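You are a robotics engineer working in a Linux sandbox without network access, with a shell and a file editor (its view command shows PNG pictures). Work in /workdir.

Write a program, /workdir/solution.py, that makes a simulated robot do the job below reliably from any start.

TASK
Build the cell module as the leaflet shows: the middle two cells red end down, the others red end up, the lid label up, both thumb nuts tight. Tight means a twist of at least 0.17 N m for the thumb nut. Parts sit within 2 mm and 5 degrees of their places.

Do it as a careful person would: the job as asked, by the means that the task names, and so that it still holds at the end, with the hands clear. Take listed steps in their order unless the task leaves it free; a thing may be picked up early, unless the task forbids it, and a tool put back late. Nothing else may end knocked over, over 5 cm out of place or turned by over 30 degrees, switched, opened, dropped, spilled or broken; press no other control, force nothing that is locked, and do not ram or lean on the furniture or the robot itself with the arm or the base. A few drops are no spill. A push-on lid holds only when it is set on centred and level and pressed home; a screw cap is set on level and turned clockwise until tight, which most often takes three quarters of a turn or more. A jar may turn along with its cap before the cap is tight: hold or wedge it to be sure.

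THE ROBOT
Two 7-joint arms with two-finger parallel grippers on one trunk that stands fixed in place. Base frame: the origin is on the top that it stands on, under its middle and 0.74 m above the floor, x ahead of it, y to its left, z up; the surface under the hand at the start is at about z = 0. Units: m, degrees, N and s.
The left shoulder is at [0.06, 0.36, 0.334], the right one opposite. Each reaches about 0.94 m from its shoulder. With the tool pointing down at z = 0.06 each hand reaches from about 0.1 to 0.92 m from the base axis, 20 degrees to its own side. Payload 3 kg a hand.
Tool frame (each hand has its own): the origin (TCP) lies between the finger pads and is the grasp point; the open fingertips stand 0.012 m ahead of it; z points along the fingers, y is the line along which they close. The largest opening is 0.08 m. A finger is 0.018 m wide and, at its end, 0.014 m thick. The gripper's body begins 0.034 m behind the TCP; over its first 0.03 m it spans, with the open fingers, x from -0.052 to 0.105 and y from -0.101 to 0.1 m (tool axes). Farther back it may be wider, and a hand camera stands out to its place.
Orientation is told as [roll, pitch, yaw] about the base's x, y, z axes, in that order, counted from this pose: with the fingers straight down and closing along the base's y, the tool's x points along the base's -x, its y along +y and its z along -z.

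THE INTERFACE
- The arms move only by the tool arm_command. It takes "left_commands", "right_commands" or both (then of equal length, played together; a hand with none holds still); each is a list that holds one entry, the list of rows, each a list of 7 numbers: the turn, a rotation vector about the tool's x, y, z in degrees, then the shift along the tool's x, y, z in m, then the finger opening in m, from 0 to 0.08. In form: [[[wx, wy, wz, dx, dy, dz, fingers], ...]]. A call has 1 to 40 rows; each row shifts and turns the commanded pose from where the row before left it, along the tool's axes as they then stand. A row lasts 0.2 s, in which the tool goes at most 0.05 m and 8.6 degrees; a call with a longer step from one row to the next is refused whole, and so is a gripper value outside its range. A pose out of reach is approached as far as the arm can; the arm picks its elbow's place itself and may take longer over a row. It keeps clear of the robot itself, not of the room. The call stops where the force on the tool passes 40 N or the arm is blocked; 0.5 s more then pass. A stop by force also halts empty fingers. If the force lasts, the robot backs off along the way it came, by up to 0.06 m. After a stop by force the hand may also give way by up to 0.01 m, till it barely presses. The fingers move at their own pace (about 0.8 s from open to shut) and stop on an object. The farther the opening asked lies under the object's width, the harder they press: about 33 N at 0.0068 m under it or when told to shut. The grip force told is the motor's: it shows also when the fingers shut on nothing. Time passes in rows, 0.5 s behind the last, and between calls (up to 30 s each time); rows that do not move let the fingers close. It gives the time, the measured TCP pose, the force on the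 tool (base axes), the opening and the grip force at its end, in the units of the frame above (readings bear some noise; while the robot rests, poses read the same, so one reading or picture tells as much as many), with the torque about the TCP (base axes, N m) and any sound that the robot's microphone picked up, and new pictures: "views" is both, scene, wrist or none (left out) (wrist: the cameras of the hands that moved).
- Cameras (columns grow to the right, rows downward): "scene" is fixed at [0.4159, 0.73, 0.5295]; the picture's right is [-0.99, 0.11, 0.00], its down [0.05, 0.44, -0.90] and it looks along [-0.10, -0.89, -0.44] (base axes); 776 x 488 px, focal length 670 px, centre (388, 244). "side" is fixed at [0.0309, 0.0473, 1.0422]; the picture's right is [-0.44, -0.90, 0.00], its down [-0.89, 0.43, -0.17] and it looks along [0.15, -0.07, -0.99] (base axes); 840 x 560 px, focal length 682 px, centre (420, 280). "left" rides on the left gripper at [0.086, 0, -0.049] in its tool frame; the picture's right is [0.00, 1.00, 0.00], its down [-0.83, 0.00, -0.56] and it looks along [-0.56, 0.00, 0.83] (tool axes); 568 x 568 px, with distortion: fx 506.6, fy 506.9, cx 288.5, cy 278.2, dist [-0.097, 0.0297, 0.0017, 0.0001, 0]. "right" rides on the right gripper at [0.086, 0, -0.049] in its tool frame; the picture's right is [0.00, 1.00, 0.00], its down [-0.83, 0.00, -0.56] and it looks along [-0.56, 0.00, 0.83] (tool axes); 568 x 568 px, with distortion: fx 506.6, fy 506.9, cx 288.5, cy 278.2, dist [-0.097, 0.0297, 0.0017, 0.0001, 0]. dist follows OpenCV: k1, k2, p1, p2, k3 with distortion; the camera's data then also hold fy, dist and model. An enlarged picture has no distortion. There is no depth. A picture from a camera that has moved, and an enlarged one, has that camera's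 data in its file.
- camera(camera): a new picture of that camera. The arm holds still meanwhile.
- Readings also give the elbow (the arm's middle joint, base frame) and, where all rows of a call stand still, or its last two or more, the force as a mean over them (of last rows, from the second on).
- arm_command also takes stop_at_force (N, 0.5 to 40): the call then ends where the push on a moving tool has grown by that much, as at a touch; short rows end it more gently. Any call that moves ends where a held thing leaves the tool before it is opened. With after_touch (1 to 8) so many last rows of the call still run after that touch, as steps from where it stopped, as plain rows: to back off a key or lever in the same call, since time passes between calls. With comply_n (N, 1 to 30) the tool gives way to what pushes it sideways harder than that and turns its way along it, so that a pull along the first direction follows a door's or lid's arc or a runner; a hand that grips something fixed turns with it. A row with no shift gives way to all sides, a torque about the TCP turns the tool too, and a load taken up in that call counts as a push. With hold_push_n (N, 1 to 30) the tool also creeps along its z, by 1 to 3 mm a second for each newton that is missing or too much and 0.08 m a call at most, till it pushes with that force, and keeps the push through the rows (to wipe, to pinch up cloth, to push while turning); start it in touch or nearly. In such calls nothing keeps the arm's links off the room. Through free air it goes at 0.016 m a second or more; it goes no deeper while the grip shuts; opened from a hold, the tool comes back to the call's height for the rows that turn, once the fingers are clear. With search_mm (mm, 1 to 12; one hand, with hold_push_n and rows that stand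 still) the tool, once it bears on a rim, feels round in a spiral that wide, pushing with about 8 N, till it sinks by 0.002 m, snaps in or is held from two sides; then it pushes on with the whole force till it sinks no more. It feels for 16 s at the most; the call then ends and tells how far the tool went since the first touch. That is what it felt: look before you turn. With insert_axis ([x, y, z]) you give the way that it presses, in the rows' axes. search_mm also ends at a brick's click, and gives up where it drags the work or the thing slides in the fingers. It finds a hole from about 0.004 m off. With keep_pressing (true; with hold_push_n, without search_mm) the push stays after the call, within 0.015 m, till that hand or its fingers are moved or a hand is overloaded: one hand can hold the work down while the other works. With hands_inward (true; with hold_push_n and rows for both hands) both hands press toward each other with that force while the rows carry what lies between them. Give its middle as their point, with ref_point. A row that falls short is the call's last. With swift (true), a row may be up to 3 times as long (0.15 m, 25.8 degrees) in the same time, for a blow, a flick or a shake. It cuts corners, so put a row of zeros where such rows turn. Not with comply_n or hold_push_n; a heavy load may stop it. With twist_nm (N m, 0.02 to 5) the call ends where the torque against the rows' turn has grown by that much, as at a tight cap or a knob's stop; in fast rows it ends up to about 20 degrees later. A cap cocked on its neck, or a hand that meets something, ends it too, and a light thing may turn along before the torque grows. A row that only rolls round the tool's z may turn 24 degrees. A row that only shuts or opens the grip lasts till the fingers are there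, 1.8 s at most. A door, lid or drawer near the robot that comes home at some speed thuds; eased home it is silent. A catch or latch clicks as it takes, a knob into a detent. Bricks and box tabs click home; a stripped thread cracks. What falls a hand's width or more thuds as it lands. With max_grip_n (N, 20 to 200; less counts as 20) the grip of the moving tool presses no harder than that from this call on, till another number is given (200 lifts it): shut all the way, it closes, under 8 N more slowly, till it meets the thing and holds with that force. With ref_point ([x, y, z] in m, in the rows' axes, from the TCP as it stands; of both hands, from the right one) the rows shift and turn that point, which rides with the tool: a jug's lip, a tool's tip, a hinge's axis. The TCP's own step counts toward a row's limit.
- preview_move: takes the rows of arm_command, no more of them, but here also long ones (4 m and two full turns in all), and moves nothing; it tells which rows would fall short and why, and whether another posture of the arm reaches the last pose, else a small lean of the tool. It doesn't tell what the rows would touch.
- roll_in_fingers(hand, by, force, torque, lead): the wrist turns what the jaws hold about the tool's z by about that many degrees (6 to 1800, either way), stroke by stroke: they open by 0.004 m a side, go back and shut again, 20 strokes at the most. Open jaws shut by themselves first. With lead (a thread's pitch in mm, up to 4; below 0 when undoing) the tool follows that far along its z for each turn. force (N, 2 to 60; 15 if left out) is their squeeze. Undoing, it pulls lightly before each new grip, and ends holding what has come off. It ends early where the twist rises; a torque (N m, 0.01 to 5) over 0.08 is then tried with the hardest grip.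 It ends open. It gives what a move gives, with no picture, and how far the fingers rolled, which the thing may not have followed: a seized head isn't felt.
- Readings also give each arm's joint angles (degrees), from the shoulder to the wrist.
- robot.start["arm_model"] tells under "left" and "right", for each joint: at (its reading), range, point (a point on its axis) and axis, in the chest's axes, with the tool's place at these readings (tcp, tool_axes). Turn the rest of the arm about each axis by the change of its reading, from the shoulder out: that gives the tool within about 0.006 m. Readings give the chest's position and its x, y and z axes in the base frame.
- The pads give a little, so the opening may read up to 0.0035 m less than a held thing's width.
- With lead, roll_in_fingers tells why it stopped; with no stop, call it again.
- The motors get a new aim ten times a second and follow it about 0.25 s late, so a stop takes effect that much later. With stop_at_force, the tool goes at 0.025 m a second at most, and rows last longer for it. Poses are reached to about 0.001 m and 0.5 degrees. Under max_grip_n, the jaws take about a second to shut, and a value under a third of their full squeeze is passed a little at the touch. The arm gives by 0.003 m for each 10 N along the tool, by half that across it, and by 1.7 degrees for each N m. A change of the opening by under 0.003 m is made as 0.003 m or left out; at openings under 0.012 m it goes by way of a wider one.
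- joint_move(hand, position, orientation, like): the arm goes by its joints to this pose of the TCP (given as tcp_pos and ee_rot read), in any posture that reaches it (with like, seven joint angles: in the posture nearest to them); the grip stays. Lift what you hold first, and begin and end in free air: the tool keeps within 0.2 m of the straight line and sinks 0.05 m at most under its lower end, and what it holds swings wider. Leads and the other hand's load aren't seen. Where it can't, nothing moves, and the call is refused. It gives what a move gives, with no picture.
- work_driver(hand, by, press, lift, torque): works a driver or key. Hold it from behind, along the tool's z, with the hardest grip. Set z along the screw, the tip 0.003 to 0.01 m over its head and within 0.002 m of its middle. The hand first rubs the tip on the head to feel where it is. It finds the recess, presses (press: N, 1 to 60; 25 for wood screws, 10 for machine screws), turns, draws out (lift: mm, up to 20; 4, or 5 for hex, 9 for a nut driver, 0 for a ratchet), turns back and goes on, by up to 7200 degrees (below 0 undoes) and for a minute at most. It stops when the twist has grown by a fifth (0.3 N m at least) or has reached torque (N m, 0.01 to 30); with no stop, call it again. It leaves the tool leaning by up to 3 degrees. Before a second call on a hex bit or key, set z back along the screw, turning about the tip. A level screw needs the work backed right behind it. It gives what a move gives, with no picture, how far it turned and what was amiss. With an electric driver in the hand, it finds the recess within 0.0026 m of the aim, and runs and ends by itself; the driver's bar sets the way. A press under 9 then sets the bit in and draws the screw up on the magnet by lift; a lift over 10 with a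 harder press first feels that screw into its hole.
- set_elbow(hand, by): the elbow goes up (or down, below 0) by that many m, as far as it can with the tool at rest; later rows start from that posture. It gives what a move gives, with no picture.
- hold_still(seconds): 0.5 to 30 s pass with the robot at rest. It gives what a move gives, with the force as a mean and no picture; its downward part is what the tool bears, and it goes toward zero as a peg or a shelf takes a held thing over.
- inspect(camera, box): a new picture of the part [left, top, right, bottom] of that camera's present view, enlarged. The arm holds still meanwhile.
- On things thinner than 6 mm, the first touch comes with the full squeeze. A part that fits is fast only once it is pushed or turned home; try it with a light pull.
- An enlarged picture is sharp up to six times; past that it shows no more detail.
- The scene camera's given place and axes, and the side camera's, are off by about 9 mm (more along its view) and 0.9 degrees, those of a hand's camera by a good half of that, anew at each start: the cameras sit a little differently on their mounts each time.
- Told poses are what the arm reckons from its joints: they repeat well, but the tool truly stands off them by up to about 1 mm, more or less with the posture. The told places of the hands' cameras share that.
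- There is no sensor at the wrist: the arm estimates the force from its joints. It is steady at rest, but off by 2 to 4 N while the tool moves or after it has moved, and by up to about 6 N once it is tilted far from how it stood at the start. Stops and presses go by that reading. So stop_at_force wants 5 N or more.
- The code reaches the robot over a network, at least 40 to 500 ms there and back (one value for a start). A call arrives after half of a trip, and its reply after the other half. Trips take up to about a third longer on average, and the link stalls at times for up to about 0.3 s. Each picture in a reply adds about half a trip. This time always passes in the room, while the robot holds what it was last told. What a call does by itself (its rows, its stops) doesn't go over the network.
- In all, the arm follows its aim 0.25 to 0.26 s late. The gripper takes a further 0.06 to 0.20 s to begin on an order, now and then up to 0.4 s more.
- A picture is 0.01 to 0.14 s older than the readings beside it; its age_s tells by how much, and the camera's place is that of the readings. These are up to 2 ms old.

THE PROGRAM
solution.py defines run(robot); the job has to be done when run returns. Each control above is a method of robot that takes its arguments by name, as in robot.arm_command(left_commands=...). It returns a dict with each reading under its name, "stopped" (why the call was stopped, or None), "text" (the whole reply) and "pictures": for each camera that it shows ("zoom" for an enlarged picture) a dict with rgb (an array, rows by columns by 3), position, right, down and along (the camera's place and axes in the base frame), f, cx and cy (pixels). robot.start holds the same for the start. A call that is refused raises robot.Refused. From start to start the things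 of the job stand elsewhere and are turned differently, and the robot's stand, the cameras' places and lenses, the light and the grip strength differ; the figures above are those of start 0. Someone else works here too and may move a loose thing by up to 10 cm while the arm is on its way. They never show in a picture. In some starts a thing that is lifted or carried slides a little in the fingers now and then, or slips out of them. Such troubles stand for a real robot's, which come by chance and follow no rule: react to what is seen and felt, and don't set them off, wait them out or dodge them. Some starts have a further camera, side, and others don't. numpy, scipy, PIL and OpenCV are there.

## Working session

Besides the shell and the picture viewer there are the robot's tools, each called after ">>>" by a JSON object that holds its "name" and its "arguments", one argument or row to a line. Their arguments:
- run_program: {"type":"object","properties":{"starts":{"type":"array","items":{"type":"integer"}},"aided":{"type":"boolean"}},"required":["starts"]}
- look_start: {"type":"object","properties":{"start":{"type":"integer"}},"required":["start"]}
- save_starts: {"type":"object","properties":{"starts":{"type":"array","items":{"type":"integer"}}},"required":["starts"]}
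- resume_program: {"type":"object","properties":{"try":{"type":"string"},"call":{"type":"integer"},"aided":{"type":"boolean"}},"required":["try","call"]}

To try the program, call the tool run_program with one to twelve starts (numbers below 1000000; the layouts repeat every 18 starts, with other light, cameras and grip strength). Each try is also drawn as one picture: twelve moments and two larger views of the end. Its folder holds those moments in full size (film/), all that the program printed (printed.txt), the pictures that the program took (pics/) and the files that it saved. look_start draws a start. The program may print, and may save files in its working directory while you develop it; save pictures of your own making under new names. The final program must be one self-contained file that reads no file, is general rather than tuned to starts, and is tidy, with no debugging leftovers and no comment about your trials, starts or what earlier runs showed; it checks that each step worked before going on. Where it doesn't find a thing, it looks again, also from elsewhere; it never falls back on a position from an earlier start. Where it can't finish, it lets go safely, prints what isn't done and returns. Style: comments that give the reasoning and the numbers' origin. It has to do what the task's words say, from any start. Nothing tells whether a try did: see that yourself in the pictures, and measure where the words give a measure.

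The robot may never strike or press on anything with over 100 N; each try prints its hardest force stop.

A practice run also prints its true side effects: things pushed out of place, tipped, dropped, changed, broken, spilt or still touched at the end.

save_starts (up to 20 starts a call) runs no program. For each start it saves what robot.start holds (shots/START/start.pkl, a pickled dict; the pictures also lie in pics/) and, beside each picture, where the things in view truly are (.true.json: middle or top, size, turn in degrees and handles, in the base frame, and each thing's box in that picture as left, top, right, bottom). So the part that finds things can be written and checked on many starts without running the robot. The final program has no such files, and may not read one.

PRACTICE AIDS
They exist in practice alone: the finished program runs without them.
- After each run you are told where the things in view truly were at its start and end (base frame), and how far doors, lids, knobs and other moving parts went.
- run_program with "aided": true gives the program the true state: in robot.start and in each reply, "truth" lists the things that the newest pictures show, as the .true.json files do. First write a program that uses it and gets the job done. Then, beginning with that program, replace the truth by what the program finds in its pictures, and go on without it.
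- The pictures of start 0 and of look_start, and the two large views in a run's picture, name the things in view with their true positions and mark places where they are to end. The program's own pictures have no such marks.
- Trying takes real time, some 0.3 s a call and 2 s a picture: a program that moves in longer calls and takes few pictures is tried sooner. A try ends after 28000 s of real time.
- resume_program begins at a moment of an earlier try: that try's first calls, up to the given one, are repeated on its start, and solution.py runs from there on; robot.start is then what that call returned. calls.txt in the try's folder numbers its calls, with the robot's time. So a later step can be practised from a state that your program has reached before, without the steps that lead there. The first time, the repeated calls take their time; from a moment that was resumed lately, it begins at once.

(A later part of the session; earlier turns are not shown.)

```bash
cd /workdir && cat src/p4*.py src/p5*.py
```

```text
# ---------------------------------------------------------------- what lies where

LYING = turn(1, np.pi / 2)
# How each kind can rest on a surface: its axes, its origin's height, and the headings to try.
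RESTS = {"cell": [(np.eye(3), 0.035, [0]), (FLIP, 0.035, [0]), (LYING, 0.0105, range(0, 360, 15))],
         "nut": [(np.eye(3), 0, [0])],
         "plate": [(np.eye(3), 0, range(0, 180, 15))],
         "lid": [(np.eye(3), 0, range(0, 180, 15))],
         "case": [(np.eye(3), 0, range(0, 180, 15))]}
RESTING = np.array([0.005, 0.005, 0.0003, 1e-4, 1e-4, 5 * DEG])      # a resting thing only slides and spins
HOLE_FLOOR = 0.006       # cells in the block stand this much higher


def spun(thing, angle):
    return thing.at(pose(thing.place, turn(2, angle) @ thing.frame[:3, :3]))


def make_robot(arms):
    """The robot's fixed parts, which hide some of the table: the trunk's foot and the arms' columns."""
    kind = Kind("robot", GREY)
    kind.barrel(0, 0, 47, 0, 60, GREY)
    kind.body(-10, 0, 175, 65, 55, 97, GREY)
    for arm in arms.values():
        x, y, _ = arm.foot / MM
        kind.barrel(x, y, 75, 0, 330, GREY)
        kind.body(x - 75, y, 160, 190, 0, 90, GREY)
    return Thing(kind, np.eye(4))


class UnseenRoom:
    """What is allowed for before the first look round: a leaflet anywhere ahead, and walls as near as
    they can be, which is just beyond the arms as they stand or the room that they need to turn in."""

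    def __init__(self, rig):
        spheres = [arm.spheres(rig.joints(hand), finger_spheres(0.08)) for hand, arm in rig.arms.items()]
        far = max(0.62, *((centres[:, 0] + radii).max() for centres, radii, _ in spheres))
        wide = max(0.51, *((np.abs(centres[:, 1]) + radii).max() for centres, radii, _ in spheres))
        right = max(0.51, (spheres[1][1] - spheres[1][0][:, 1]).max())
        self.solids = [box((0.3, -3, -1), (3, 3, 0.29)), box((far, -3, -1), (3, 3, 3)),
                       box((-3, -3, -1), (3, -right, 3)), box((-3, wide, -1), (3, 3, 3))]


class Room:
    """The table's open part, and what stands round it: leaflets and walls. Mapped in cells of 1 cm."""
    CORNER, CELLS, STEP = np.array([-0.3, -1.4, 0.0]), (130, 260, 50), 0.01

    def __init__(self, views):
        x, y, z = (low + self.STEP * np.arange(count) for low, count in zip(self.CORNER, self.CELLS))
        points = np.stack(np.meshgrid(x, y, [0], indexing="ij"), -1)[:, :, 0]
        bare = np.zeros(points.shape[:2], np.uint8)
        for view in views:
            pixels = view.project(points)
            shown = view.shows(pixels) & ((points - view.eye) @ view.camera[:3, 2] > 0)
            u, v = pixels[shown].astype(int).T
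            bare[shown] |= cv2.erode((view.colours == WOOD).astype(np.uint8), np.ones((5, 5)))[v, u]
        bare = cv2.morphologyEx(bare, cv2.MORPH_OPEN, np.ones((3, 3)))
        # No part hides a square of 15 cm, so what does is a leaflet, a wall or the table's end.
        hidden = cv2.morphologyEx(1 - bare, cv2.MORPH_OPEN, np.ones((15, 15)))
        self.open = cv2.dilate(hidden, np.ones((5, 5))) * (1 - bare) == 0
        # The leaflets are 0.265 high and lean away from the robot by 30 degrees; take 0.28 and 27.
        ahead = ~self.open & (x > 0.25)[:, None]
        height = np.minimum(0.28, np.cumsum(ahead, 0) * self.STEP / np.tan(27 * DEG)) * ahead
        height = cv2.dilate(height, np.ones((1, 5)))      # one that stands askew also leans sideways
        self.field = distance_transform_edt(z >= height[..., None]) * self.STEP - 0.008

        def table_end(places, shown):
            """Where most rows of the map that reach farthest leave the table."""
            ends = np.where(shown, places, -np.inf).max(1)
            return np.median(ends[ends > ends.max() - 0.08])

        # A wall is taken to stand wherever the table ends, or is lost from sight, ahead and at the sides.
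        self.solids = [self, box((table_end(x, bare.T), -3, -1), (3, 3, 3), 0.012),
                       box((-3, -3, -1), (3, -table_end(-y, bare), 3), 0.012),
                       box((-3, table_end(y, bare), -1), (3, 3, 3), 0.012)]
        self.points = points[cv2.erode(self.open.astype(np.uint8), np.ones((9, 9))) > 0]

    def is_open(self, point):
        i, j = np.round((point[:2] - self.CORNER[:2]) / self.STEP).astype(int)
        return 0 <= i < self.CELLS[0] and 0 <= j < self.CELLS[1] and self.open[i, j]

    def distance(self, points):
        return map_coordinates(self.field, ((points - self.CORNER) / self.STEP).T, order=1, mode="nearest")


class Scene:
    """The loose things, kept up to date from each new picture."""

    def __init__(self, arms, room):
        self.robot, self.room, self.things = make_robot(arms), room, []
        self.kinds = [CASE, LID, PLATE, CELL, NUT]      # those that are looked for

    def build_up(self, seats):
        """From now on the case is taken to carry the parts of these seats."""
        self.kinds[0] = CASE
        for seat in seats:
            self.kinds[0] = self.kinds[0].carrying(seat.kind, seat.now)
        for case in self.all("case"):
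            case.kind = self.kinds[0]

    def all(self, name):
        return sorted((thing for thing in self.things if thing.kind.name == name), key=lambda thing: -thing.trust)

    def beside(self, thing, held=None):
        return [other for other in (self.robot, held, *self.things) if other is not None and other is not thing]

    @contextlib.contextmanager
    def without(self, thing):
        things = self.things
        self.things = [other for other in things if other is not thing]
        yield
        self.things = things

    def settled(self, thing):
        """An upright cell stands on the table, unless it is in the block."""
        if not is_upright_cell(thing):
            return thing
        in_block = any((np.abs(apply(inv(block.frame), thing.place[None])[0, :2]) < (0.07, 0.043)).all()
                       for block in self.all("block"))
        return thing.at(raised(thing.frame, 0.035 + HOLE_FLOOR * in_block - thing.place[2]))

    def home_in(self, view, thing, others, reach):
        """Closes in on a thing from a guess: by its colours first, by its edges last."""
        turns = thing.kind is not NUT and not is_upright_cell(thing)
        best = view.match(thing, others, reach)
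        for angle in (8 * DEG, 4 * DEG, 2 * DEG):
            reach = max(reach / 3, 0.002)
            guess = self.settled(best.thing)
            best = max((view.match(spun(guess, a), others, reach) for a in ((0, -angle, angle) if turns else (0,))),
                       key=lambda match: match.score)
        if best.score < 0.3:
            return best
        thing, support = refine([view], best.thing, others, RESTING)
        return replace(view.match(thing, others), support=support)

    def update(self, view, held=None, colours=(GREY, ORANGE, GREEN, BRASS)):
        """Follows the known things that should show in this view, then looks for new ones."""
        for thing in sorted(self.things, key=lambda thing: np.linalg.norm(thing.place - view.eye)):
            others = self.beside(thing, held)
            if thing.kind is BLOCK or view.match(thing, others).seen < 0.6:
                continue
            found = self.home_in(view, thing, others, min(0.02, 0.004 + 2 * thing.error))
            if found.seen > 0.5 and believable(found):
                self.adopt(thing, found, view)
            elif view.match(thing, others).seen > 0.8:
                self.things.remove(thing)
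        for colour in colours:
            self.discover(view, [kind for kind in self.kinds if kind.colour == colour], held)
        self.follow_block(view, held)

    def adopt(self, thing, found, view):
        # A place is good to about 1.5 % of the distance that it was seen from; of a part, to less.
        error = 0.015 * np.linalg.norm(thing.place - view.eye) / found.seen ** 2
        if error < 1.3 * thing.error or np.linalg.norm(found.thing.place - thing.place) > error + thing.error:
            thing.frame, thing.error = found.thing.frame, error
        thing.trust += found.score * found.support

    def discover(self, view, kinds, held):
        """Tries the kinds on each patch of their colour that no known thing accounts for."""
        left = cv2.medianBlur((view.colours == kinds[0].colour).astype(np.uint8), 3)[::2, ::2].copy()

        def strike(things):
            v, u = np.nonzero(left)
            if len(u):
                rays = view.rays(2 * np.c_[u, v])
                left[v, u] = np.isinf(view.depth(rays, things, 0.003)) & (rays[:, 2] < -0.2)

        strike([thing for thing in self.beside(None, held) if thing.kind is not BLOCK])
        width = cv2.distanceTransform(np.pad(left, 1), cv2.DIST_L2, 5)[1:-1, 1:-1]
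        v, u = np.nonzero((width > 1.5) & (width == cv2.dilate(width, np.ones((9, 9)))))
        for k in np.argsort(-width[v, u]):
            pixel = 2 * np.array([u[k], v[k]])
            spot = view.ground(pixel, 0.02)[0]
            half_width = 2 * width[v[k], u[k]] / view.scale(spot)
            if (not left[v[k], u[k]] or not 0.004 < half_width < 0.055 or view.scale(spot) < 650
                    or not self.room.is_open(spot)):
                continue
            cv2.circle(left, (int(u[k]), int(v[k])), int(2 * width[v[k], u[k]]), 0, -1)
            others, trials = self.beside(None, held), []
            for kind in kinds:
                for axes, height, headings in RESTS[kind.name]:
                    middle = height + kind.corners[:, 2].mean() * 0.5
                    place = (*view.ground(pixel, middle)[0, :2], height)
                    guesses = [Thing(kind, pose(place, turn(2, h * DEG) @ axes)) for h in headings]
                    rough = max((view.match(guess, others, 0.7 * kind.radius) for guess in guesses),
                                key=lambda match: match.score)
                    if rough.score > 0.35 and rough.on_table > 0.2:
                        trials.append(self.home_in(view, rough.thing, others, 0.01))
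            best = max(trials, key=lambda match: match.score * match.support, default=None)
            if best and best.score > 0.62 and best.support > 0.3 and best.seen > 0.7 and best.on_table > 0.4:
                self.adopt(best.thing, best, view)
                self.things.append(best.thing)
                strike([best.thing])

    def follow_block(self, view, held):
        """The block has the table's colour, so it is told by the cells in its holes and by its edges."""
        cells = [thing for thing in self.things if is_upright_cell(thing)]
        block = next(iter(self.all("block")), None)
        others, guesses = self.beside(block, held), [block] if block else []
        if len(cells) > 1:
            holes, places = np.c_[np.array(HOLES) * MM, np.zeros(6)], np.array([(*c.place[:2], 0) for c in cells])
            frames = np.array([pose(places[a], turn(2, np.arctan2(*(places[b] - places[a])[1::-1])))
                               @ inv(pose(p, turn(2, np.arctan2(*(q - p)[1::-1]))))
                               for a, b in itertools.combinations(range(len(cells)), 2)
                               for p, q in itertools.permutations(holes, 2)])
            misses = cdist(apply(frames, holes).reshape(-1, 3), places).reshape(len(frames), 6, -1).min(1)
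            filled = np.maximum(0, 1 - (misses / 0.012) ** 2).sum(1)
            for k in np.argsort(-filled)[:12]:
                if filled[k] > max(1.5, filled.max() - 0.5):
                    guesses.append(Thing(BLOCK, frames[k]))
        fits = [refine([view], guess, others, RESTING, reaches=(8, 5, 3, 2)) for guess in guesses
                if view.shows(view.project(guess.place), 20)]
        found, support = max(fits, key=lambda fit: fit[1], default=(None, 0))
        if support > 0.35:
            if not block:
                self.things.append(block := found)
            self.adopt(block, Match(found, 1, 1, 1, support), view)


def believable(match):
    return match.score > 0.5 and match.support > 0.2


# ---------------------------------------------------------------- driving the robot

class Setback(Exception):
    """A step did not work out; the caller looks again and decides anew."""


class NoWay(Setback):
    """The robot refused a move, and stayed where it was."""


class Rig:
    """The robot's controls in terms of poses. Each hand's commanded pose is tracked in aim."""

    def __init__(self, robot):
        self.robot, self.now = robot, robot.start
        self.arms = {hand: Arm(hand, robot.start) for hand in HANDS}
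        self.aim = {hand: self.tool(hand) for hand in HANDS}
        self.opening = dict.fromkeys(HANDS, 0.08)

    def tool(self, hand):
        axes = Rotation.from_euler("xyz", self.now[hand + "_ee_rot"], degrees=True).as_matrix()
        return pose(self.now[hand + "_tcp_pos"], axes @ FINGERS_DOWN)

    def joints(self, hand):
        return self.arms[hand].joints(self.now[hand + "_joint angles"])

    def width(self, hand):
        return self.now[hand + "_opening"]

    def is_at(self, hand, q):
        return np.abs(self.joints(hand) - q).max() < 1.5 * DEG

    def twist(self, hand):
        return self.now[hand + "_torque"][2]

    def rest(self):
        self.now = self.robot.hold_still(seconds=0.5)

    def picture(self, hand):
        self.rest()
        return self.robot.camera(camera=hand)["pictures"][hand]

    def play(self, hand, poses, **options):
        """Plays one row, of 0.2 s, for each pose. Returns why the tool didn't get there, if it didn't."""
        at, rows = self.aim[hand], []
        for goal in poses:
            # Rows are taken to 0.1 mm, so each one also makes up for the rounding of the one before.
            step = inv(at) @ goal
            twist, shift = Rotation.from_matrix(step[:3, :3]).as_rotvec(degrees=True).round(1), step[:3, 3].round(4)
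            at = at @ nudge(np.r_[shift, twist * DEG])
            rows.append(np.r_[twist, shift, self.opening[hand]].tolist())
        for first in range(0, len(rows), 40):
            try:
                self.now = self.robot.arm_command(**{hand + "_commands": [rows[first:first + 40]]}, **options)
            except self.robot.Refused as refusal:
                self.aim[hand] = self.tool(hand)
                raise NoWay(f"a move was refused: {refusal}") from None
            if self.now["stopped"]:
                break
        fault = self.now["stopped"] or (None if alike(self.tool(hand), at, 0.012, 4 * DEG) else "it fell short")
        self.aim[hand] = self.tool(hand) if fault or "commanded pose is now" in self.now["text"] else at
        return fault

    def glide(self, hand, *goals, speed=0.12, **options):
        legs = [between(a, b, 0.2 * speed, 8 * DEG)[1:] for a, b in zip([self.aim[hand], *goals], goals)]
        return self.play(hand, np.concatenate(legs), **options)

    def roll(self, hand, angle, feed=0.0):
        """Turns the tool about its z and feeds it along that; such rows may turn by 24 degrees."""
        shares = np.linspace(0, 1, int(abs(angle) / (23 * DEG)) + 2)[1:]
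        return self.play(hand, self.aim[hand] @ pose(np.outer(shares, UP * feed), turn(2, shares * angle)))

    def grip(self, hand, opening):
        self.opening[hand] = opening
        self.play(hand, [self.aim[hand]])

    def swing(self, hand, path):
        """Moves by the joints through the postures of a path."""
        arm = self.arms[hand]
        for a, b in zip(path, path[1:]):
            # joint_move leaves the straight joint line if the tool strays or sags, so cut such moves up.
            for parts in range(1, 9):
                tcp = arm.frames(np.linspace(a, b, 8 * parts + 1))[-1][:, :3, 3]
                pieces = [tcp[8 * k:8 * k + 9] for k in range(parts)]
                if all(np.linalg.norm(p - np.linspace(p[0], p[-1], 9), axis=1).max() < 0.15
                       and p[:, 2].min() > min(p[0, 2], p[-1, 2]) - 0.035 for p in pieces):
                    break
            for q in np.linspace(a, b, parts + 1)[1:]:
                goal = arm.frames(q)[-1]
                angles = Rotation.from_matrix(goal[:3, :3] @ FINGERS_DOWN).as_euler("xyz", degrees=True)
                try:
                    reply = self.robot.joint_move(hand=hand, position=goal[:3, 3].tolist(),
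                                                  orientation=angles.tolist(), like=arm.reading(q).tolist())
                except self.robot.Refused as refusal:
                    raise NoWay(f"a move was refused: {refusal}") from None
                self.now, self.aim[hand] = reply, goal
                if reply["stopped"]:
                    self.rest()
                    self.aim[hand] = self.tool(hand)
                    raise Setback(f"a move was stopped: {reply['stopped']}")
```

```bash
cd /workdir && cat src/p6*.py; cat dev/mock.py
```

```text
# ---------------------------------------------------------------- choosing grasps and postures

@dataclass(eq=False)
class Seat:
    """Where a part belongs in the case's frame, and heights above that: where it meets its pocket
    or the posts, and where it may be let go."""
    name: str
    kind: Kind
    frame: np.ndarray
    entry: float
    drops: tuple
    turned: float = 0.0      # of a nut: how far it has been screwed on

    @property
    def now(self):
        """Where the part should be by now."""
        return raised(self.frame, max(0, THREAD - PITCH * self.turned / (2 * np.pi)) * (self.kind is NUT))


PITCH, THREAD = 0.001, 0.006      # a nut takes the thread 6 mm above the lid and sinks 1 mm a turn


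def leaflet_seats():
    """The seats in the leaflet's order.

    A cell is let go 18 mm deep in its pocket, since the fingers must stay above its neighbours.
    """
    cells = [Seat(f"cell {k + 1}", CELL, pose(np.array([x, y, 38.5]) * MM, FLIP if x == 0 else np.eye(3)),
                  0.04, (0.022, 0.03)) for k, (x, y) in enumerate(POCKETS)]
    slabs = [Seat(f"the {kind.name}", kind, pose(UP * z), 0.1025 - z, (0.0,))
             for kind, z in ((PLATE, 0.0735), (LID, 0.0815))]
    nuts = [Seat(f"nut {k + 1}", NUT, pose((x * MM, 0, 0.0935)), 0.009, (THREAD,)) for k, x in enumerate(POST_X)]
    return cells + slabs + nuts


@dataclass
class Stand:
    """A way to work at one spot: tool poses from aloft down to the work, and both arms' postures."""
    hand: str
    tools: np.ndarray
    q: np.ndarray
    park: np.ndarray
    cost: float
    sweep: float = 0.0       # how far the tool can then turn clockwise

    @property
    def work(self):
        return self.tools[-1]


OTHER = dict(zip(HANDS, HANDS[::-1]))
# An idle arm folds up over its foot. If the other one has to reach round it, it turns away or stands up.
PARKS = np.array([[a, -30, 0, -100, 0, 70, 45] for a in (0, 25, -25)]
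                 + [[a, -20, 0, -35, 0, 90, 45] for a in (0, 45, -45, 90, -90)]) * DEG
# A lean of the tool costs accuracy, so it is used only where the upright tool doesn't fit.
LEANS = np.array([0, 10, -10, 20, -20, 30, 40, 50]) * DEG
SPINS = np.arange(0, 360, 15) * DEG
SWEEPS = np.array([270, 180, 120, 75, 50]) * DEG      # strokes for a nut, the longest that fits first


def open_for(kind, placing=False):
    """The opening that leaves a thing some room: less is needed to let go than to come down round it."""
    return kind.width + (0.007 if placing else 0.016)


def spins(kind):
    return SPINS if kind.is_round else np.array([0, np.pi])


def grasps(thing, seat):
    """Groups of tool poses that take a thing, best first. The poses of a group all give the same hold.

    The case is taken by a post, or else by the slab that covers the posts.
    """
    kind, place = thing.kind, thing.place
    bottom = apply(thing.frame, kind.corners)[:, 2].min() + 0.0735 * (kind.name == "case")

    def low_over(spot, yaws, lean):
        # The fingertips' lower corner stays 1.5 mm above what the thing lies on.
        height = bottom + 0.0015 + 0.012 * np.cos(lean) + 0.009 * abs(np.sin(lean))
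        return [tool_pose((*spot(yaw)[:2], height), yaw, lean) for yaw in yaws]

    def along(by):
        return lambda yaw: place - by * turn(2, yaw)[:, 0]

    if is_upright_cell(thing):
        # Taken 7 mm under its top end, it can go deep into a pocket between other cells.
        for lean in LEANS:
            yield [tool_pose(place + UP * 0.028, yaw, lean) for yaw in SPINS]
    elif kind is CELL:
        # A lying cell is taken near the end that is to be on top, with the camera on that side.
        tail = -thing.frame[:3, 2] * seat.frame[2, 2]
        for lean in np.array([-20, -10, 0]) * DEG:
            yield low_over(along(0.024), [np.arctan2(tail[1], tail[0])], lean)
    elif kind is NUT:
        for lean in LEANS:
            yield low_over(along(0), SPINS, lean)
    elif kind.width == CASE.width:
        for lean, x, askew in itertools.product(LEANS, POST_X, SPINS[::2]):
            yield [thing.frame @ tool_pose((x * MM, 0, 0.075), askew, lean)]
    else:
        choices = itertools.product(np.array([0, 15, -15, 30, -30, 42, -42, 48, -48]) * MM, LEANS)
        for by, lean in sorted(choices, key=lambda c: abs(c[0] - 0.002) / 0.015 + abs(c[1]) / (10 * DEG)):
            yield low_over(along(by), heading(thing.frame) + spins(kind), lean)


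def descent(tool, load):
    """Tool poses straight down to this one, from where hand and load clear all clutter by 1 cm."""
    shape = np.vstack([HAND_SPHERES, finger_spheres(0.08)])
    low = (apply(tool, shape[:, :3])[:, 2] - shape[:, 3]).min()
    rise = CLUTTER + 0.01 - min(low, apply(tool @ load.frame, load.kind.corners)[:, 2].min())
    return np.array([raised(tool, by) for by in np.linspace(max(rise, 0.02), 0, int(max(rise, 0) / 0.03) + 2)])


def turning(sweep):
    """What follows a tool pose in a stroke of the wrist."""
    return lambda tool: tool @ pose(axes=turn(2, np.linspace(0, sweep, int(sweep / (15 * DEG)) + 1)[1:]))


def load_spheres(load):
    """Spheres that wrap a thing, in the frame that it is given in."""
    low, high = load.kind.corners[0], load.kind.corners[-1]
    counts = np.ceil((high - low) / 0.025).astype(int)
    cells = [np.linspace(a, b, 2 * n + 1)[1::2] for a, b, n in zip(low, high, counts)]
    centres = apply(load.frame, np.array(list(itertools.product(*cells))))
    return np.c_[centres, np.full(len(centres), 0.013)]


class Chooser:
    """Decides which hand does a step, and how. A load is a thing given in the tool's frame."""

    def __init__(self, rig, scene):
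        self.rig, self.scene, self.barred = rig, scene, []

    def planner(self, hand, other_q):
        arms = self.rig.arms
        return Planner(arms[hand], arms[OTHER[hand]], other_q, self.scene.room.solids)

    def stand(self, hand, chains, opening, solids, then=None, hasty=False):
        """The best of some descents that the arm can make, or None. With hasty, any that will do.

        then gives the tool poses that must be able to follow a descent's last one.
        """
        rig, fingers, solids = self.rig, finger_spheres(opening), [table(), *solids]
        barred = [stand.work for stand in self.barred if stand.hand == hand]
        chains = [chain for chain in chains if not any(alike(chain[-1], work, 0.01, 20 * DEG) for work in barred)]
        crowded = chains and np.linalg.norm((chains[0][-1, :3, 3] - rig.arms[OTHER[hand]].foot)[:2]) < 0.35
        parked = [k for k, park in enumerate(PARKS) if rig.is_at(OTHER[hand], park)]
        for k in dict.fromkeys([*parked, *range(len(PARKS) if crowded else 1)]):
            park = PARKS[k]
            if k and self.planner(OTHER[hand], PARKS[0]).gap(park[None], finger_spheres(0.08), [])[0] < 0.01:
                continue
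            planner, found = self.planner(hand, park), []
            for chain in chains:
                tools = np.concatenate([chain, then(chain[-1])]) if then else chain
                if planner.hand_gap(tools, fingers, solids).min() < 0:
                    continue
                posture = planner.posture(tools, fingers, solids, rig.joints(hand))
                if posture:
                    room = planner.hand_gap(tools, fingers, solids[1:]).min()
                    cost = posture[0] + 2 * max(0, 1 - room / 0.012) + 0.5 * (k > 0)
                    found.append(Stand(hand, chain, posture[1], park, cost))
                    if hasty:
                        break
            if found:
                return min(found, key=lambda stand: stand.cost)
        return None

    def placing(self, hand, load, frame, solids, sweep=0.0, hasty=False):
        """How a hand can bring its load down to a pose, turned in any way that comes to the same."""
        tools = [pose(frame[:3, 3], turn(2, angle) @ frame[:3, :3]) @ inv(load.frame) for angle in spins(load.kind)]
        stand = self.stand(hand, [descent(tool, load) for tool in tools], open_for(load.kind, True), solids,
                           turning(sweep), hasty)
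        return stand and replace(stand, sweep=sweep)

    def seating(self, hand, load, seat, case, solids, sweeps=SWEEPS, hasty=False):
        """How a hand can bring its load to a seat. A nut needs an upright tool with room to turn."""
        if load.kind is NUT and load.frame[2, 2] > -np.cos(5 * DEG):
            return None
        sweeps = (0,) if load.kind is not NUT else sweeps[-1:] if hasty else sweeps
        for drop, sweep in itertools.product(seat.drops, sweeps):
            stand = self.placing(hand, load, raised(case.frame @ seat.frame, drop), solids, sweep, hasty=hasty)
            if stand:
                return stand
        return None

    def holds(self, hands, thing, seat):
        """Yields, hold by hold and best first, the stands from which the hands can take a thing so."""
        solids = self.scene.beside(thing)[1:] + [replace(thing, error=0)] * (thing.kind.name == "case")
        for tools in grasps(thing, seat):
            chains = [descent(tool, thing.seen_from(tool)) for tool in tools]
            yield filter(None, (self.stand(hand, chains, open_for(thing.kind), solids) for hand in hands))

    def picking(self, hands, thing, seat, onward, groups=None):
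        """How to lift a thing so that onward(hand, load) finds a way on."""
        for stands in itertools.islice(self.holds(hands, thing, seat), groups):
            found = []
            for stand in stands:
                load = thing.seen_from(stand.work)
                # A slab that is held by an end swings down between the pads.
                after = np.abs(load.place[0]) < 0.036 and onward(stand.hand, load)
                if after:
                    found.append(replace(stand, cost=stand.cost + after.cost))
            if found:
                return min(found, key=lambda stand: stand.cost)
        return None

    def direct(self, hands, thing, seat, case, gone=None):
        """A pick from which a thing can go straight on to its seat. It may be a thought-of move of gone."""
        with self.scene.without(gone):
            solids = self.scene.beside(thing)[1:]
            return self.picking(hands, thing, seat,
                                lambda hand, load: self.seating(hand, load, seat, case, solids, hasty=True),
                                groups=None if thing.kind is CELL else 1 if thing.kind is NUT else 14)

    def dragging(self, hands, thing, serves):
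        """How to slide a thing over the table to a pose that serves: a stand, and the thing's way."""
        solids = self.scene.beside(thing)[1:]
        stands = list(itertools.islice(itertools.chain.from_iterable(self.holds(hands, thing, None)), 8))
        for frame in self.free_spots(thing, solids, sliding=True) if stands else []:
            way = between(thing.frame, frame)
            for first in stands:
                load = thing.seen_from(first.work)
                onward = np.concatenate([way @ inv(load.frame), descent(frame @ inv(load.frame), load)[::-1]])
                stand = self.stand(first.hand, [first.tools], open_for(thing.kind), solids, lambda _: onward)
                if stand:
                    break
            if stand and serves(Thing(thing.kind, frame, 0)):
                return stand, way
        return None

    def free_spots(self, thing, solids, sliding=False):
        """Poses on the bare table, near that of a thing, with room round them; the roomiest first.

        With sliding, only those to which the straight way over the table is free.
        """
        points = self.scene.room.points[::3] + UP * thing.place[2]
        points = points[(np.linalg.norm(points - thing.place, axis=1) < 0.4) & (points[:, 0] > 0.1)]
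        yaws = np.repeat([0] if thing.kind.is_round else np.arange(-60, 91, 30) * DEG, len(points))
        frames = pose(np.resize(points, (len(yaws), 3)), turn(2, yaws) @ thing.frame[:3, :3])
        shape, solids = load_spheres(thing.at(np.eye(4))), [*solids, self.scene.robot, *self.scene.room.solids]

        def room_at(frames):
            return least_gap(solids, apply(frames, shape[:, :3]), shape[:, 3])

        # The arms have the most freedom well clear of their own columns and of the trunk.
        columns = [arm.foot for arm in self.rig.arms.values()] + [np.zeros(3)]
        cramped = np.maximum(0, 0.26 - cdist(frames[:, :3, 3], columns).min(1))
        room, chosen = room_at(frames), []
        cost = (0.15 * np.linalg.norm(frames[:, :3, 3] - thing.place, axis=1) + 0.01 * np.abs(yaws)
                - np.minimum(room, 0.04) + 0.3 * cramped)
        for k in np.argsort(cost):
            if room[k] < 0.01 or any(alike(frames[k], frame, 0.035, 40 * DEG) for frame in chosen):
                continue
            on_way = room_at(between(thing.frame, frames[k])) if sliding else room[k:k + 1]
            if on_way.min() >= min(0.004, on_way[0]):
                chosen.append(frames[k])
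                yield frames[k]
                if len(chosen) == 24:
                    return

    def workable(self, hands, case, seats):
        """Whether some hand can serve each seat in its best hold, and turn a nut by half a turn at a time."""
        solids = [thing for thing in self.scene.things if thing.kind.name not in ("case", "cell")]
        for seat in seats:
            part = Thing(seat.kind, seat.frame)
            load = part.seen_from(next(grasps(part, seat))[0])
            if not any(self.seating(hand, load, seat, case, [case, *solids], [np.pi], True) for hand in hands):
                return False
        return True

    def viewpoint(self, hands, point, distance, yaws, leans=(0, 20 * DEG), upward=0.0):
        """A stand whose camera has a point at some distance, upward (an angle) of the picture's middle."""
        seen = apply(MOUNT, distance * np.array([[0, -np.sin(upward), np.cos(upward)]]))[0]
        for lean in leans:
            tools = [tool_pose(point, yaw, lean) @ pose(-seen) for yaw in yaws]
            found = [self.stand(hand, [tool[None] for tool in tools], 0.08, []) for hand in hands]
            if any(found):
                return min(filter(None, found), key=lambda stand: stand.cost)
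        return None
# dry run of the planning on the true layouts: no pictures, the arms teleport
exec(open('/workdir/dev/lib.py').read())
WALL={0:-.62,1:-.62,2:-.62,3:-.62,4:-.67,5:-.62,6:-.58,7:-.75,8:-.62,9:-.66,10:-.53,11:-.62,12:-.68,13:-.65,14:-.62,15:-.62,16:-.63,17:-1.05}
class MRoom:
    def __init__(s,k):
        t=[t for t in truth(k) if t['name']=='leaflet'][0]
        F=pose(t['centre'][:2]+[0],turn(2,(t['yaw']+90)*DEG))@pose((-.0965,0,0),turn(1,30*DEG))
        s.solids=[box((0,-.22,0),(.14,.22,.32),.008,F),box((.68,-3,-1),(3,3,3),.015),box((-3,-3,-1),(3,WALL[k],3),.015),box((-3,.62,-1),(3,3,3),.015)]
        P=np.stack(np.meshgrid(np.arange(0,.68,.01),np.arange(-1.1,.7,.01),[0],indexing='ij'),-1).reshape(-1,3)
        s.points=P[least_gap(s.solids,P[:,None],np.zeros(1))>.05]
class MRig(Rig):
    def __init__(s,st):
        s.arms={h:Arm(h,st) for h in HANDS}; s.q={h:PARKS[0].copy() for h in HANDS}; s.aim={h:s.tool(h) for h in HANDS}; s.opening=dict.fromkeys(HANDS,.08); s.n=0
    def tool(s,h): return s.arms[h].frames(s.q[h])[-1]
    def joints(s,h): return s.q[h]
    def width(s,h): return s.opening[h] or (s.job.load.kind.width if s.job.load else NUT.width)
    def rest(s): pass
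    def twist(s,h): return .3*(s.opening[h]==0)
    def play(s,h,poses,**k):
        for p in poses: s.q[h]=s.arms[h].follow(s.q[h][None],p)[0]
        s.aim[h]=p
        if s.arms[h].slack(s.q[h])<0: say('LIMIT')
    def swing(s,h,path):
        s.q[h]=path[-1]; s.aim[h]=s.tool(h); s.n+=len(path)-1
OUT=[]
def say(x): OUT.append(x)
_p=print
def print(x): say('<'+x[:60]+'>')
class MJob(Job):
    def __init__(s,k,edit=None):
        class R: start=start(k)
        Job.__init__(s,R); s.rig=MRig(R.start); s.rig.job=s; s.scene=Scene(s.rig.arms,MRoom(k)); s.choose=Chooser(s.rig,s.scene); s.hands=list(HANDS)
        T=[]
        for t in truth(k):
            if t['name'] in KINDS:
                x=true_thing(t); x.error=.003
                if x.kind is CELL and 60<t['tilt']<120: x.frame=pose(x.place,turn(2,t['yaw']*DEG)@LYING)
                if not any(o.kind is x.kind and np.linalg.norm(o.place-x.place)<.005 for o in T): T.append(x)
        if not any(x.kind is BLOCK for x in T): say('(noblock)')
        s.scene.things=T; s.last_seen['case']=np.array([.25,0,0])
        if edit: edit(s)
    def survey(s): return True
    def look(s,h): return None,None
    def see_case(s,v,h): return s.case()
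    def follow_spin(s,*a): pass
    def sits(s,seat):
        if not s.observe(s.case().place+UP*.07,.2,SPINS[::2],np.array([-15,0,20])*DEG) and 0: say('noview')
        return True
    def take(s,t,st):
        w=st.work; lean=round(np.arcsin(np.clip(w[2,0],-1,1))/DEG); off=t.seen_from(w).place[0]*1e3
        say(st.hand[0]+':'+nm(t).replace('cell','')+('/%d'%lean if lean else '')+('@%.0f'%off if t.kind in SLABS and abs(off)>5 else '')); Job.take(s,t,st)
    def drag(s,t,st,w): say('DRAG(%.0f,%.0f,%.0f)'%(*(w[-1]-w[0])[:2,3]*100,(heading(w[-1])-heading(w[0]))/DEG)); Job.drag(s,t,st,w)
    def set_down(s,st): say('SET'); Job.set_down(s,st)
    def stroke(s,h,a):
        if s.load and a<4: say('sw%.0f'%(a/DEG))
        return Job.stroke(s,h,a)
_ex=Planner.explore
def ex(s,*a):
    t=time.time(); r=_ex(s,*a); say('x' if r else 'X'); return r
Planner.explore=ex
def go(k,edit=None):
    OUT.clear(); t0=time.time(); j=MJob(k,edit)
    try: j.build(); j.withdraw(); r='OK'
    except GiveUp as e: r='GIVEUP '+str(e)
    _p(k,r,'%.0fs'%(time.time()-t0),'jm',j.rig.n,' '.join(OUT)[:420],flush=True); return j
if __name__=='__main__':
    for k in eval(sys.argv[1]): go(k)
```

```bash
cd /workdir && sed -n 1,330p src/p7*.py
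```

```text
# ---------------------------------------------------------------- the job

class GiveUp(Exception):
    """The job can't be finished."""


# A load can only move in the pads' plane: it slides down, and it swings if it is held off its middle.
HELD = np.array([0.0003, 0.0002, 0.003, 0.2 * DEG, 3 * DEG, 0.2 * DEG])
SEATED = np.array([0.002, 0.002, 0.004, 1 * DEG, 1 * DEG, 2 * DEG])
NO_LOAD = Thing(NUT, pose((0, 0, -0.02)))      # stands in for a load where there is none: it adds no size
TIGHT = 0.17      # N m, from the task
TOUCH = 9      # N: a guarded move ends here, clear of the 2 to 4 N by which the force reading wanders


class Job:
    def __init__(self, robot):
        self.rig = Rig(robot)
        self.lenses = {hand: Lens(robot.start["pictures"][hand]) for hand in HANDS}
        self.scene = Scene(self.rig.arms, UnseenRoom(self.rig))
        self.choose = Chooser(self.rig, self.scene)
        self.seats, self.filled, self.done = leaflet_seats(), [], []
        self.hands = []                      # those whose camera is calibrated
        self.busy, self.load = "right", None
        self.way_in = dict.fromkeys(HANDS, [])      # each arm's last path
        self.origin = np.eye(4)              # where the load was taken from
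        self.good_place = np.eye(4)          # where the case stood when the room round it was last checked
        self.last_seen = {}                  # for each kind, where to begin a search for it

    # ---- moving

    def travel(self, hand, q):
        """Takes an arm to a posture. If the robot refuses, it tries other ways, then backs out first."""
        rig = self.rig
        at_tool = finger_spheres(rig.width(hand))
        if self.load and hand == self.busy:
            at_tool = np.vstack([at_tool, load_spheres(self.load)])
        for attempt in range(5):
            if rig.is_at(hand, q):
                return
            planner = self.choose.planner(hand, rig.joints(OTHER[hand]))
            if attempt == 2:
                back = [rig.joints(hand), *self.way_in[hand][-2::-1]]
                if all(planner.gap(np.linspace(a, b, 20), at_tool, [table(0.1)]).min() > -0.01
                       for a, b in zip(back, back[1:])):
                    with contextlib.suppress(NoWay):
                        rig.swing(hand, back)
            if path := planner.route(rig.joints(hand), q, at_tool, attempt in (0, 2)):
                with contextlib.suppress(NoWay):
                    rig.swing(hand, path)
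                    self.way_in[hand] = path
                    return
        raise NoWay("no free way was found")

    def go(self, stand):
        """Takes up a stand's first pose. One that turns out to be out of bounds isn't chosen again."""
        hand, other = stand.hand, OTHER[stand.hand]
        try:
            # An arm moves only while the other one is parked.
            if not (self.rig.is_at(other, stand.park) or any(self.rig.is_at(hand, park) for park in PARKS)):
                self.travel(hand, PARKS[0])
            self.travel(other, stand.park)
            self.travel(hand, stand.q)
        except Setback:
            self.choose.barred.append(stand)
            raise

    def move(self, hand, *goals, **options):
        fault = self.rig.glide(hand, *goals, **options)
        if fault:
            raise Setback(f"a move was stopped: {fault}")

    def rise(self, hand):
        """Lifts a hand, and what it holds, straight up out of the clutter."""
        load = self.load if self.load and hand == self.busy else NO_LOAD
        top = descent(self.rig.aim[hand], load)[0]
        if top[2, 3] - self.rig.aim[hand][2, 3] > 0.021:
            self.move(hand, top, speed=0.1)

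    # ---- looking

    def snap(self, hand):
        picture = self.rig.picture(hand)
        return View(picture, self.rig.tool(hand), self.rig.width(hand), self.lenses[hand])

    def look(self, hand):
        view, held = self.snap(hand), None
        if self.load and hand == self.busy:
            self.check_hold()
            held = self.see_load(view)
        self.scene.update(view, held)
        return view, held

    def check_hold(self):
        if abs(self.rig.width(self.busy) - self.load.kind.width) > 0.004:
            raise Setback(f"the {self.load.kind.name} is not in the fingers")

    def see_load(self, view):
        """Measures how the load sits in the fingers. One picture can't tell a shift along the line of
        sight, so a change is put down to what its weight can do: a slide down and a swing."""
        load, others = self.load, self.scene.all("case")
        down = unit(np.cross(view.tool[:3, 1], np.cross(-UP, view.tool[:3, 1])))
        pads = pose(view.tool[:3, 3], np.stack([np.cross(view.tool[:3, 1], down), view.tool[:3, 1], down], 1))

        def fit(slide, swing, spread):
            guess = pads @ pose(UP * slide, turn(1, swing)) @ inv(pads) @ view.tool @ load.frame
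            held, support = refine([view], Thing(load.kind.held, guess), others, spread, (8, 5, 3, 2), pads)
            return held.frame, support * view.match(load.at(held.frame), others).score ** 2

        # The edges are only good to some 0.5 mm, so a change has to fit clearly better to be believed.
        frame, worth = fit(0, 0, HELD * (0.1, 1, 0.01, 1, 0.003, 1))
        for swings, spread in (([0], HELD * (0.3, 1, 1, 1, 0.003, 1)), (np.arange(-24, 25, 6) * DEG, HELD)):
            if worth < 0.6:
                tries = itertools.product(np.arange(0, 13, 3) * MM, swings)
                other, better = max((fit(*change, spread) for change in tries), key=lambda found: found[1])
                # On a thing as small as a nut, that much edge error feigns a swing of up to 5 degrees.
                feigned = load.kind is NUT and len(swings) > 1 and apart(other, frame)[1] < 5 * DEG
                if better > 1.15 * worth + 0.03 and not feigned:
                    frame, worth = other, better
                    load.frame = inv(view.tool) @ frame
        load.trust = worth
        return load.at(view.tool @ load.frame)

    def observe(self, point, distance, yaws=SPINS[::2], leans=(0, 20 * DEG)):
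        """Looks at a point, if some hand can. A slab in the fingers leaves only the picture's top free."""
        hands = [self.busy] if self.load else self.hands
        upward = 20 * DEG if self.load and self.load.kind in SLABS else 0
        stand = self.choose.viewpoint(hands, point, distance * (1.3 if upward else 1), yaws, leans, upward)
        if stand:
            self.go(stand)
            return self.look(stand.hand)[0]
        return None

    def find(self, name, fits=lambda thing: True):
        """The known things of a kind. If there are none, it looks round, from where one was last."""
        def known():
            return [thing for thing in self.scene.all(name) if fits(thing)]

        def spots():
            centre, points = self.last_seen.get(name, self.last_seen["case"]), self.scene.room.points
            points = points[np.linalg.norm(points - self.last_seen["case"], axis=1) < 0.6]
            yield centre
            for _ in range(2):
                visited = []
                for point in points[np.argsort(np.linalg.norm(points - centre, axis=1))]:
                    if all(np.linalg.norm(point - other) > 0.22 for other in visited):
                        visited.append(point)
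                        yield point

        for spot in spots():
            if known():
                break
            # Each look comes from another side, since things hide one another.
            self.observe(spot, 0.36, DICE.choice(SPINS) + SPINS[:12:2])
        if not known():
            raise GiveUp(f"no {name} was found")
        self.last_seen[name] = known()[0].place * (1, 1, 0)
        return known()

    def case(self):
        return self.find("case")[0]

    def see_case(self, view, held):
        """The case as this very view has it, even if only an end of it shows beside the load."""
        known = self.scene.all("case")
        if not known:
            raise Setback("the case is not where it was")
        case = known[0]
        others = self.scene.beside(case, held)
        if view.match(case, others).seen > 0.05:
            found, support = refine([view], case, others, RESTING, (10, 6, 4, 3, 2))
            if support < 0.3 or view.match(found, others).score < 0.5:
                self.scene.things.remove(case)
                raise Setback("the case is not where it was")
            case.frame = found.frame
        return case

    # ---- getting to know the table

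    def survey(self):
        """Each hand looks all round from high up; then the cameras are calibrated and the map is drawn."""
        rig, scene, views = self.rig, self.scene, []
        for hand in HANDS:
            self.move(hand, pose((-0.05, 0, max(0, 0.4 - rig.aim[hand][2, 3]))) @ rig.aim[hand])
        for hand, aside in (("right", 0.03), ("left", -0.16)):
            spot = tool_pose(rig.arms[hand].foot + (0.31, aside, 0.42), 0)
            stand = self.choose.stand(hand, [spot[None]], 0.08, [])
            if not stand:
                raise GiveUp("there is no room to look round")
            own, arm = [], rig.arms[hand]
            # Five pictures, each of some 70 degrees of the table, cover the circle.
            for last in (arm.low[6] + arm.high[6]) / 2 + np.arange(140, -141, -70) * DEG:
                self.go(replace(stand, q=np.r_[stand.q[:6], last]))
                own.append(self.snap(hand))
            self.lenses[hand].balance(own)
            views += own
        scene.room, scene.things = Room(views), []
        for view in views:
            scene.update(view, colours=(GREY, ORANGE))
        self.hands, self.last_seen["case"] = list(HANDS), np.array([0.25, 0, 0])
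        self.case()
        self.hands = []
        for hand in HANDS[::-1]:
            views += self.calibrate(hand, [view for view in views if view.lens is self.lenses[hand]])
        if not self.hands:
            raise Setback("no camera could be calibrated")
        for view in views:
            view.aim()
        scene.room, scene.things = Room(views[:10]), []
        for view in views:
            if any(view.lens is self.lenses[hand] for hand in self.hands):
                scene.update(view)
        return True

    def calibrate(self, hand, round_views):
        """Fits a camera's mount to views of one large part from several sides, and gives those views.

        The fit is best where the part stood, so that is put on the tool's axis, where the work will be.
        The far views from the look round give the lever that fixes the camera's heading.
        """
        scene, lens = self.scene, self.lenses[hand]
        for target in scene.all("case")[:1] + scene.all("plate")[:1] + scene.all("lid")[:1]:
            middle, stands = apply(target.frame, target.kind.corners).mean(0), []
            for side, distance in zip(SPINS[::6], (0.22, 0.28, 0.22, 0.28)):
                on_axis = np.arccos(MOUNT[2, 2]) - np.arcsin(MOUNT[0, 3] / distance)
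                yaws = side + SPINS[:3] - SPINS[1]
                stands.append(self.choose.viewpoint([hand], middle, distance, yaws, (0,), on_axis)
                              or self.choose.viewpoint([hand], middle, distance, yaws)
                              or self.choose.viewpoint([hand], middle, 0.34, side + SPINS[:5] - SPINS[2]))
            stands, near = sorted(filter(None, stands), key=lambda stand: stand.q[6]), []
            for stand in stands if len(stands) > 2 else []:
                with contextlib.suppress(NoWay):
                    self.go(stand)
                    near.append(self.snap(hand))
            views, sightings = [], []
            for view in near + [view for view in round_views if view.shows(view.project(middle), 60)]:
                # An uncalibrated camera misjudges the height too.
                seen = scene.home_in(view, target, [scene.robot], 0.03).thing
                seen, support = refine([view], seen, [scene.robot], SEATED * 4, (12, 8, 5, 3, 2))
                if support > 0.35:
                    views.append(view)
                    sightings.append(seen)
            if len(set(near) & set(views)) > 2 and refine(views, target, [scene.robot], RESTING * (3, 3, 1, 1, 1, 1),
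                                                          (2, 3, 2, 2), sightings=sightings)[1] > 0.5:
                self.hands.append(hand)
                return near
            lens.fix = np.zeros(6)
            for view in round_views:
                view.aim()
        return []

    # ---- picking and placing

    def take(self, thing, stand):
        """Closes the fingers on a thing where it lies."""
        rig, hand, load = self.rig, stand.hand, thing.seen_from(stand.work)
        planned, self.busy = thing.frame, hand
        self.last_seen[thing.kind.name] = thing.place * (1, 1, 0)
        rig.grip(hand, open_for(thing.kind))
        self.go(stand)
        self.look(hand)
        if thing not in self.scene.things or np.linalg.norm(thing.place - planned[:3, 3]) > 0.012:
            raise Setback(f"the {thing.kind.name} is not where it was")
        tools = descent(thing.frame @ inv(load.frame), load)
        self.check_room(stand, tools, finger_spheres(open_for(thing.kind)), self.scene.beside(thing)[1:])
        self.move(hand, tools[0])
        if rig.glide(hand, tools[-1], stop_at_force=TOUCH) and rig.tool(hand)[2, 3] > tools[-1][2, 3] + 0.003:
            self.choose.barred.append(stand)
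            raise Setback(f"the fingers met something on the way to the {thing.kind.name}")
        self.load, self.origin = load, thing.frame
        self.scene.things.remove(thing)
        rig.grip(hand, 0)
        self.check_hold()

    def pick(self, thing, stand):
        self.take(thing, stand)
        self.rise(stand.hand)
        self.check_hold()

    def drag(self, thing, stand, way):
        """Slides a thing over the table. It stops short, with no harm, if it runs into something."""
        self.take(thing, stand)
        try:
            self.rig.glide(stand.hand, *way[1:] @ inv(self.load.frame), stop_at_force=2 * TOUCH)
        finally:
            self.leave()

    def check_room(self, stand, tools, at_tool, things):
        if self.choose.planner(stand.hand, stand.park).hand_gap(tools, at_tool, things).min() < -0.002:
            raise Setback("a closer look shows too little room for the hand")

    def let_go(self):
        hand, kind, self.load = self.busy, self.load.kind, None
        self.rig.grip(hand, open_for(kind, True))
        self.rise(hand)

    def leave(self):
        """Lets go of a load that rests on something, and looks how it stands."""
        kind, frame = self.load.kind, self.rig.tool(self.busy) @ self.load.frame
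        axes, height, _ = max(RESTS[kind.name], key=lambda rest: rest[0][2] @ frame[2, :3])
        frame = pose((*frame[:2, 3], height), turn(2, heading(frame @ pose(axes=axes.T))) @ axes)
        self.scene.things.append(self.scene.settled(Thing(kind, frame, 0.004)))
        self.last_seen[kind.name] = frame[:3, 3] * (1, 1, 0)
        self.let_go()
        self.look(self.busy)

    def fetch(self, seat):
        """Takes a part for a seat. If no hold on it can seat it, it is first moved to where one can."""
        case, choose = self.case(), self.choose
        parts = self.find(seat.kind.name, lambda thing: thing.frame[2, 2] * seat.frame[2, 2] > -0.5
                          and np.linalg.norm(thing.place - case.place) < 0.8)
        # Standing cells go before lying ones, which can serve either way up.
        parts = sorted(parts, key=lambda thing: -round(abs(thing.frame[2, 2])))
        for part in parts:
            if stand := choose.direct(self.hands, part, seat, case):
                return self.pick(part, stand)
        for part in parts:
            if part.kind is not CELL and (plan := choose.dragging(
                    self.hands, part, lambda moved: choose.direct(self.hands, moved, seat, case, part))):
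                return self.drag(part, *plan)
            if stand := choose.picking(self.hands, part, seat, lambda hand, load: self.resting(hand, load, seat, part)):
                return self.pick(part, stand)
        if not choose.barred:
            raise GiveUp(f"no hand can take a part for {seat.name}")
        choose.barred.clear()

    def resting(self, hand, load, seat, gone=None):
        """A stand to put a load on the table so that it can be taken again in a hold that seats it."""
        choose, kind, case = self.choose, load.kind, self.case()
```

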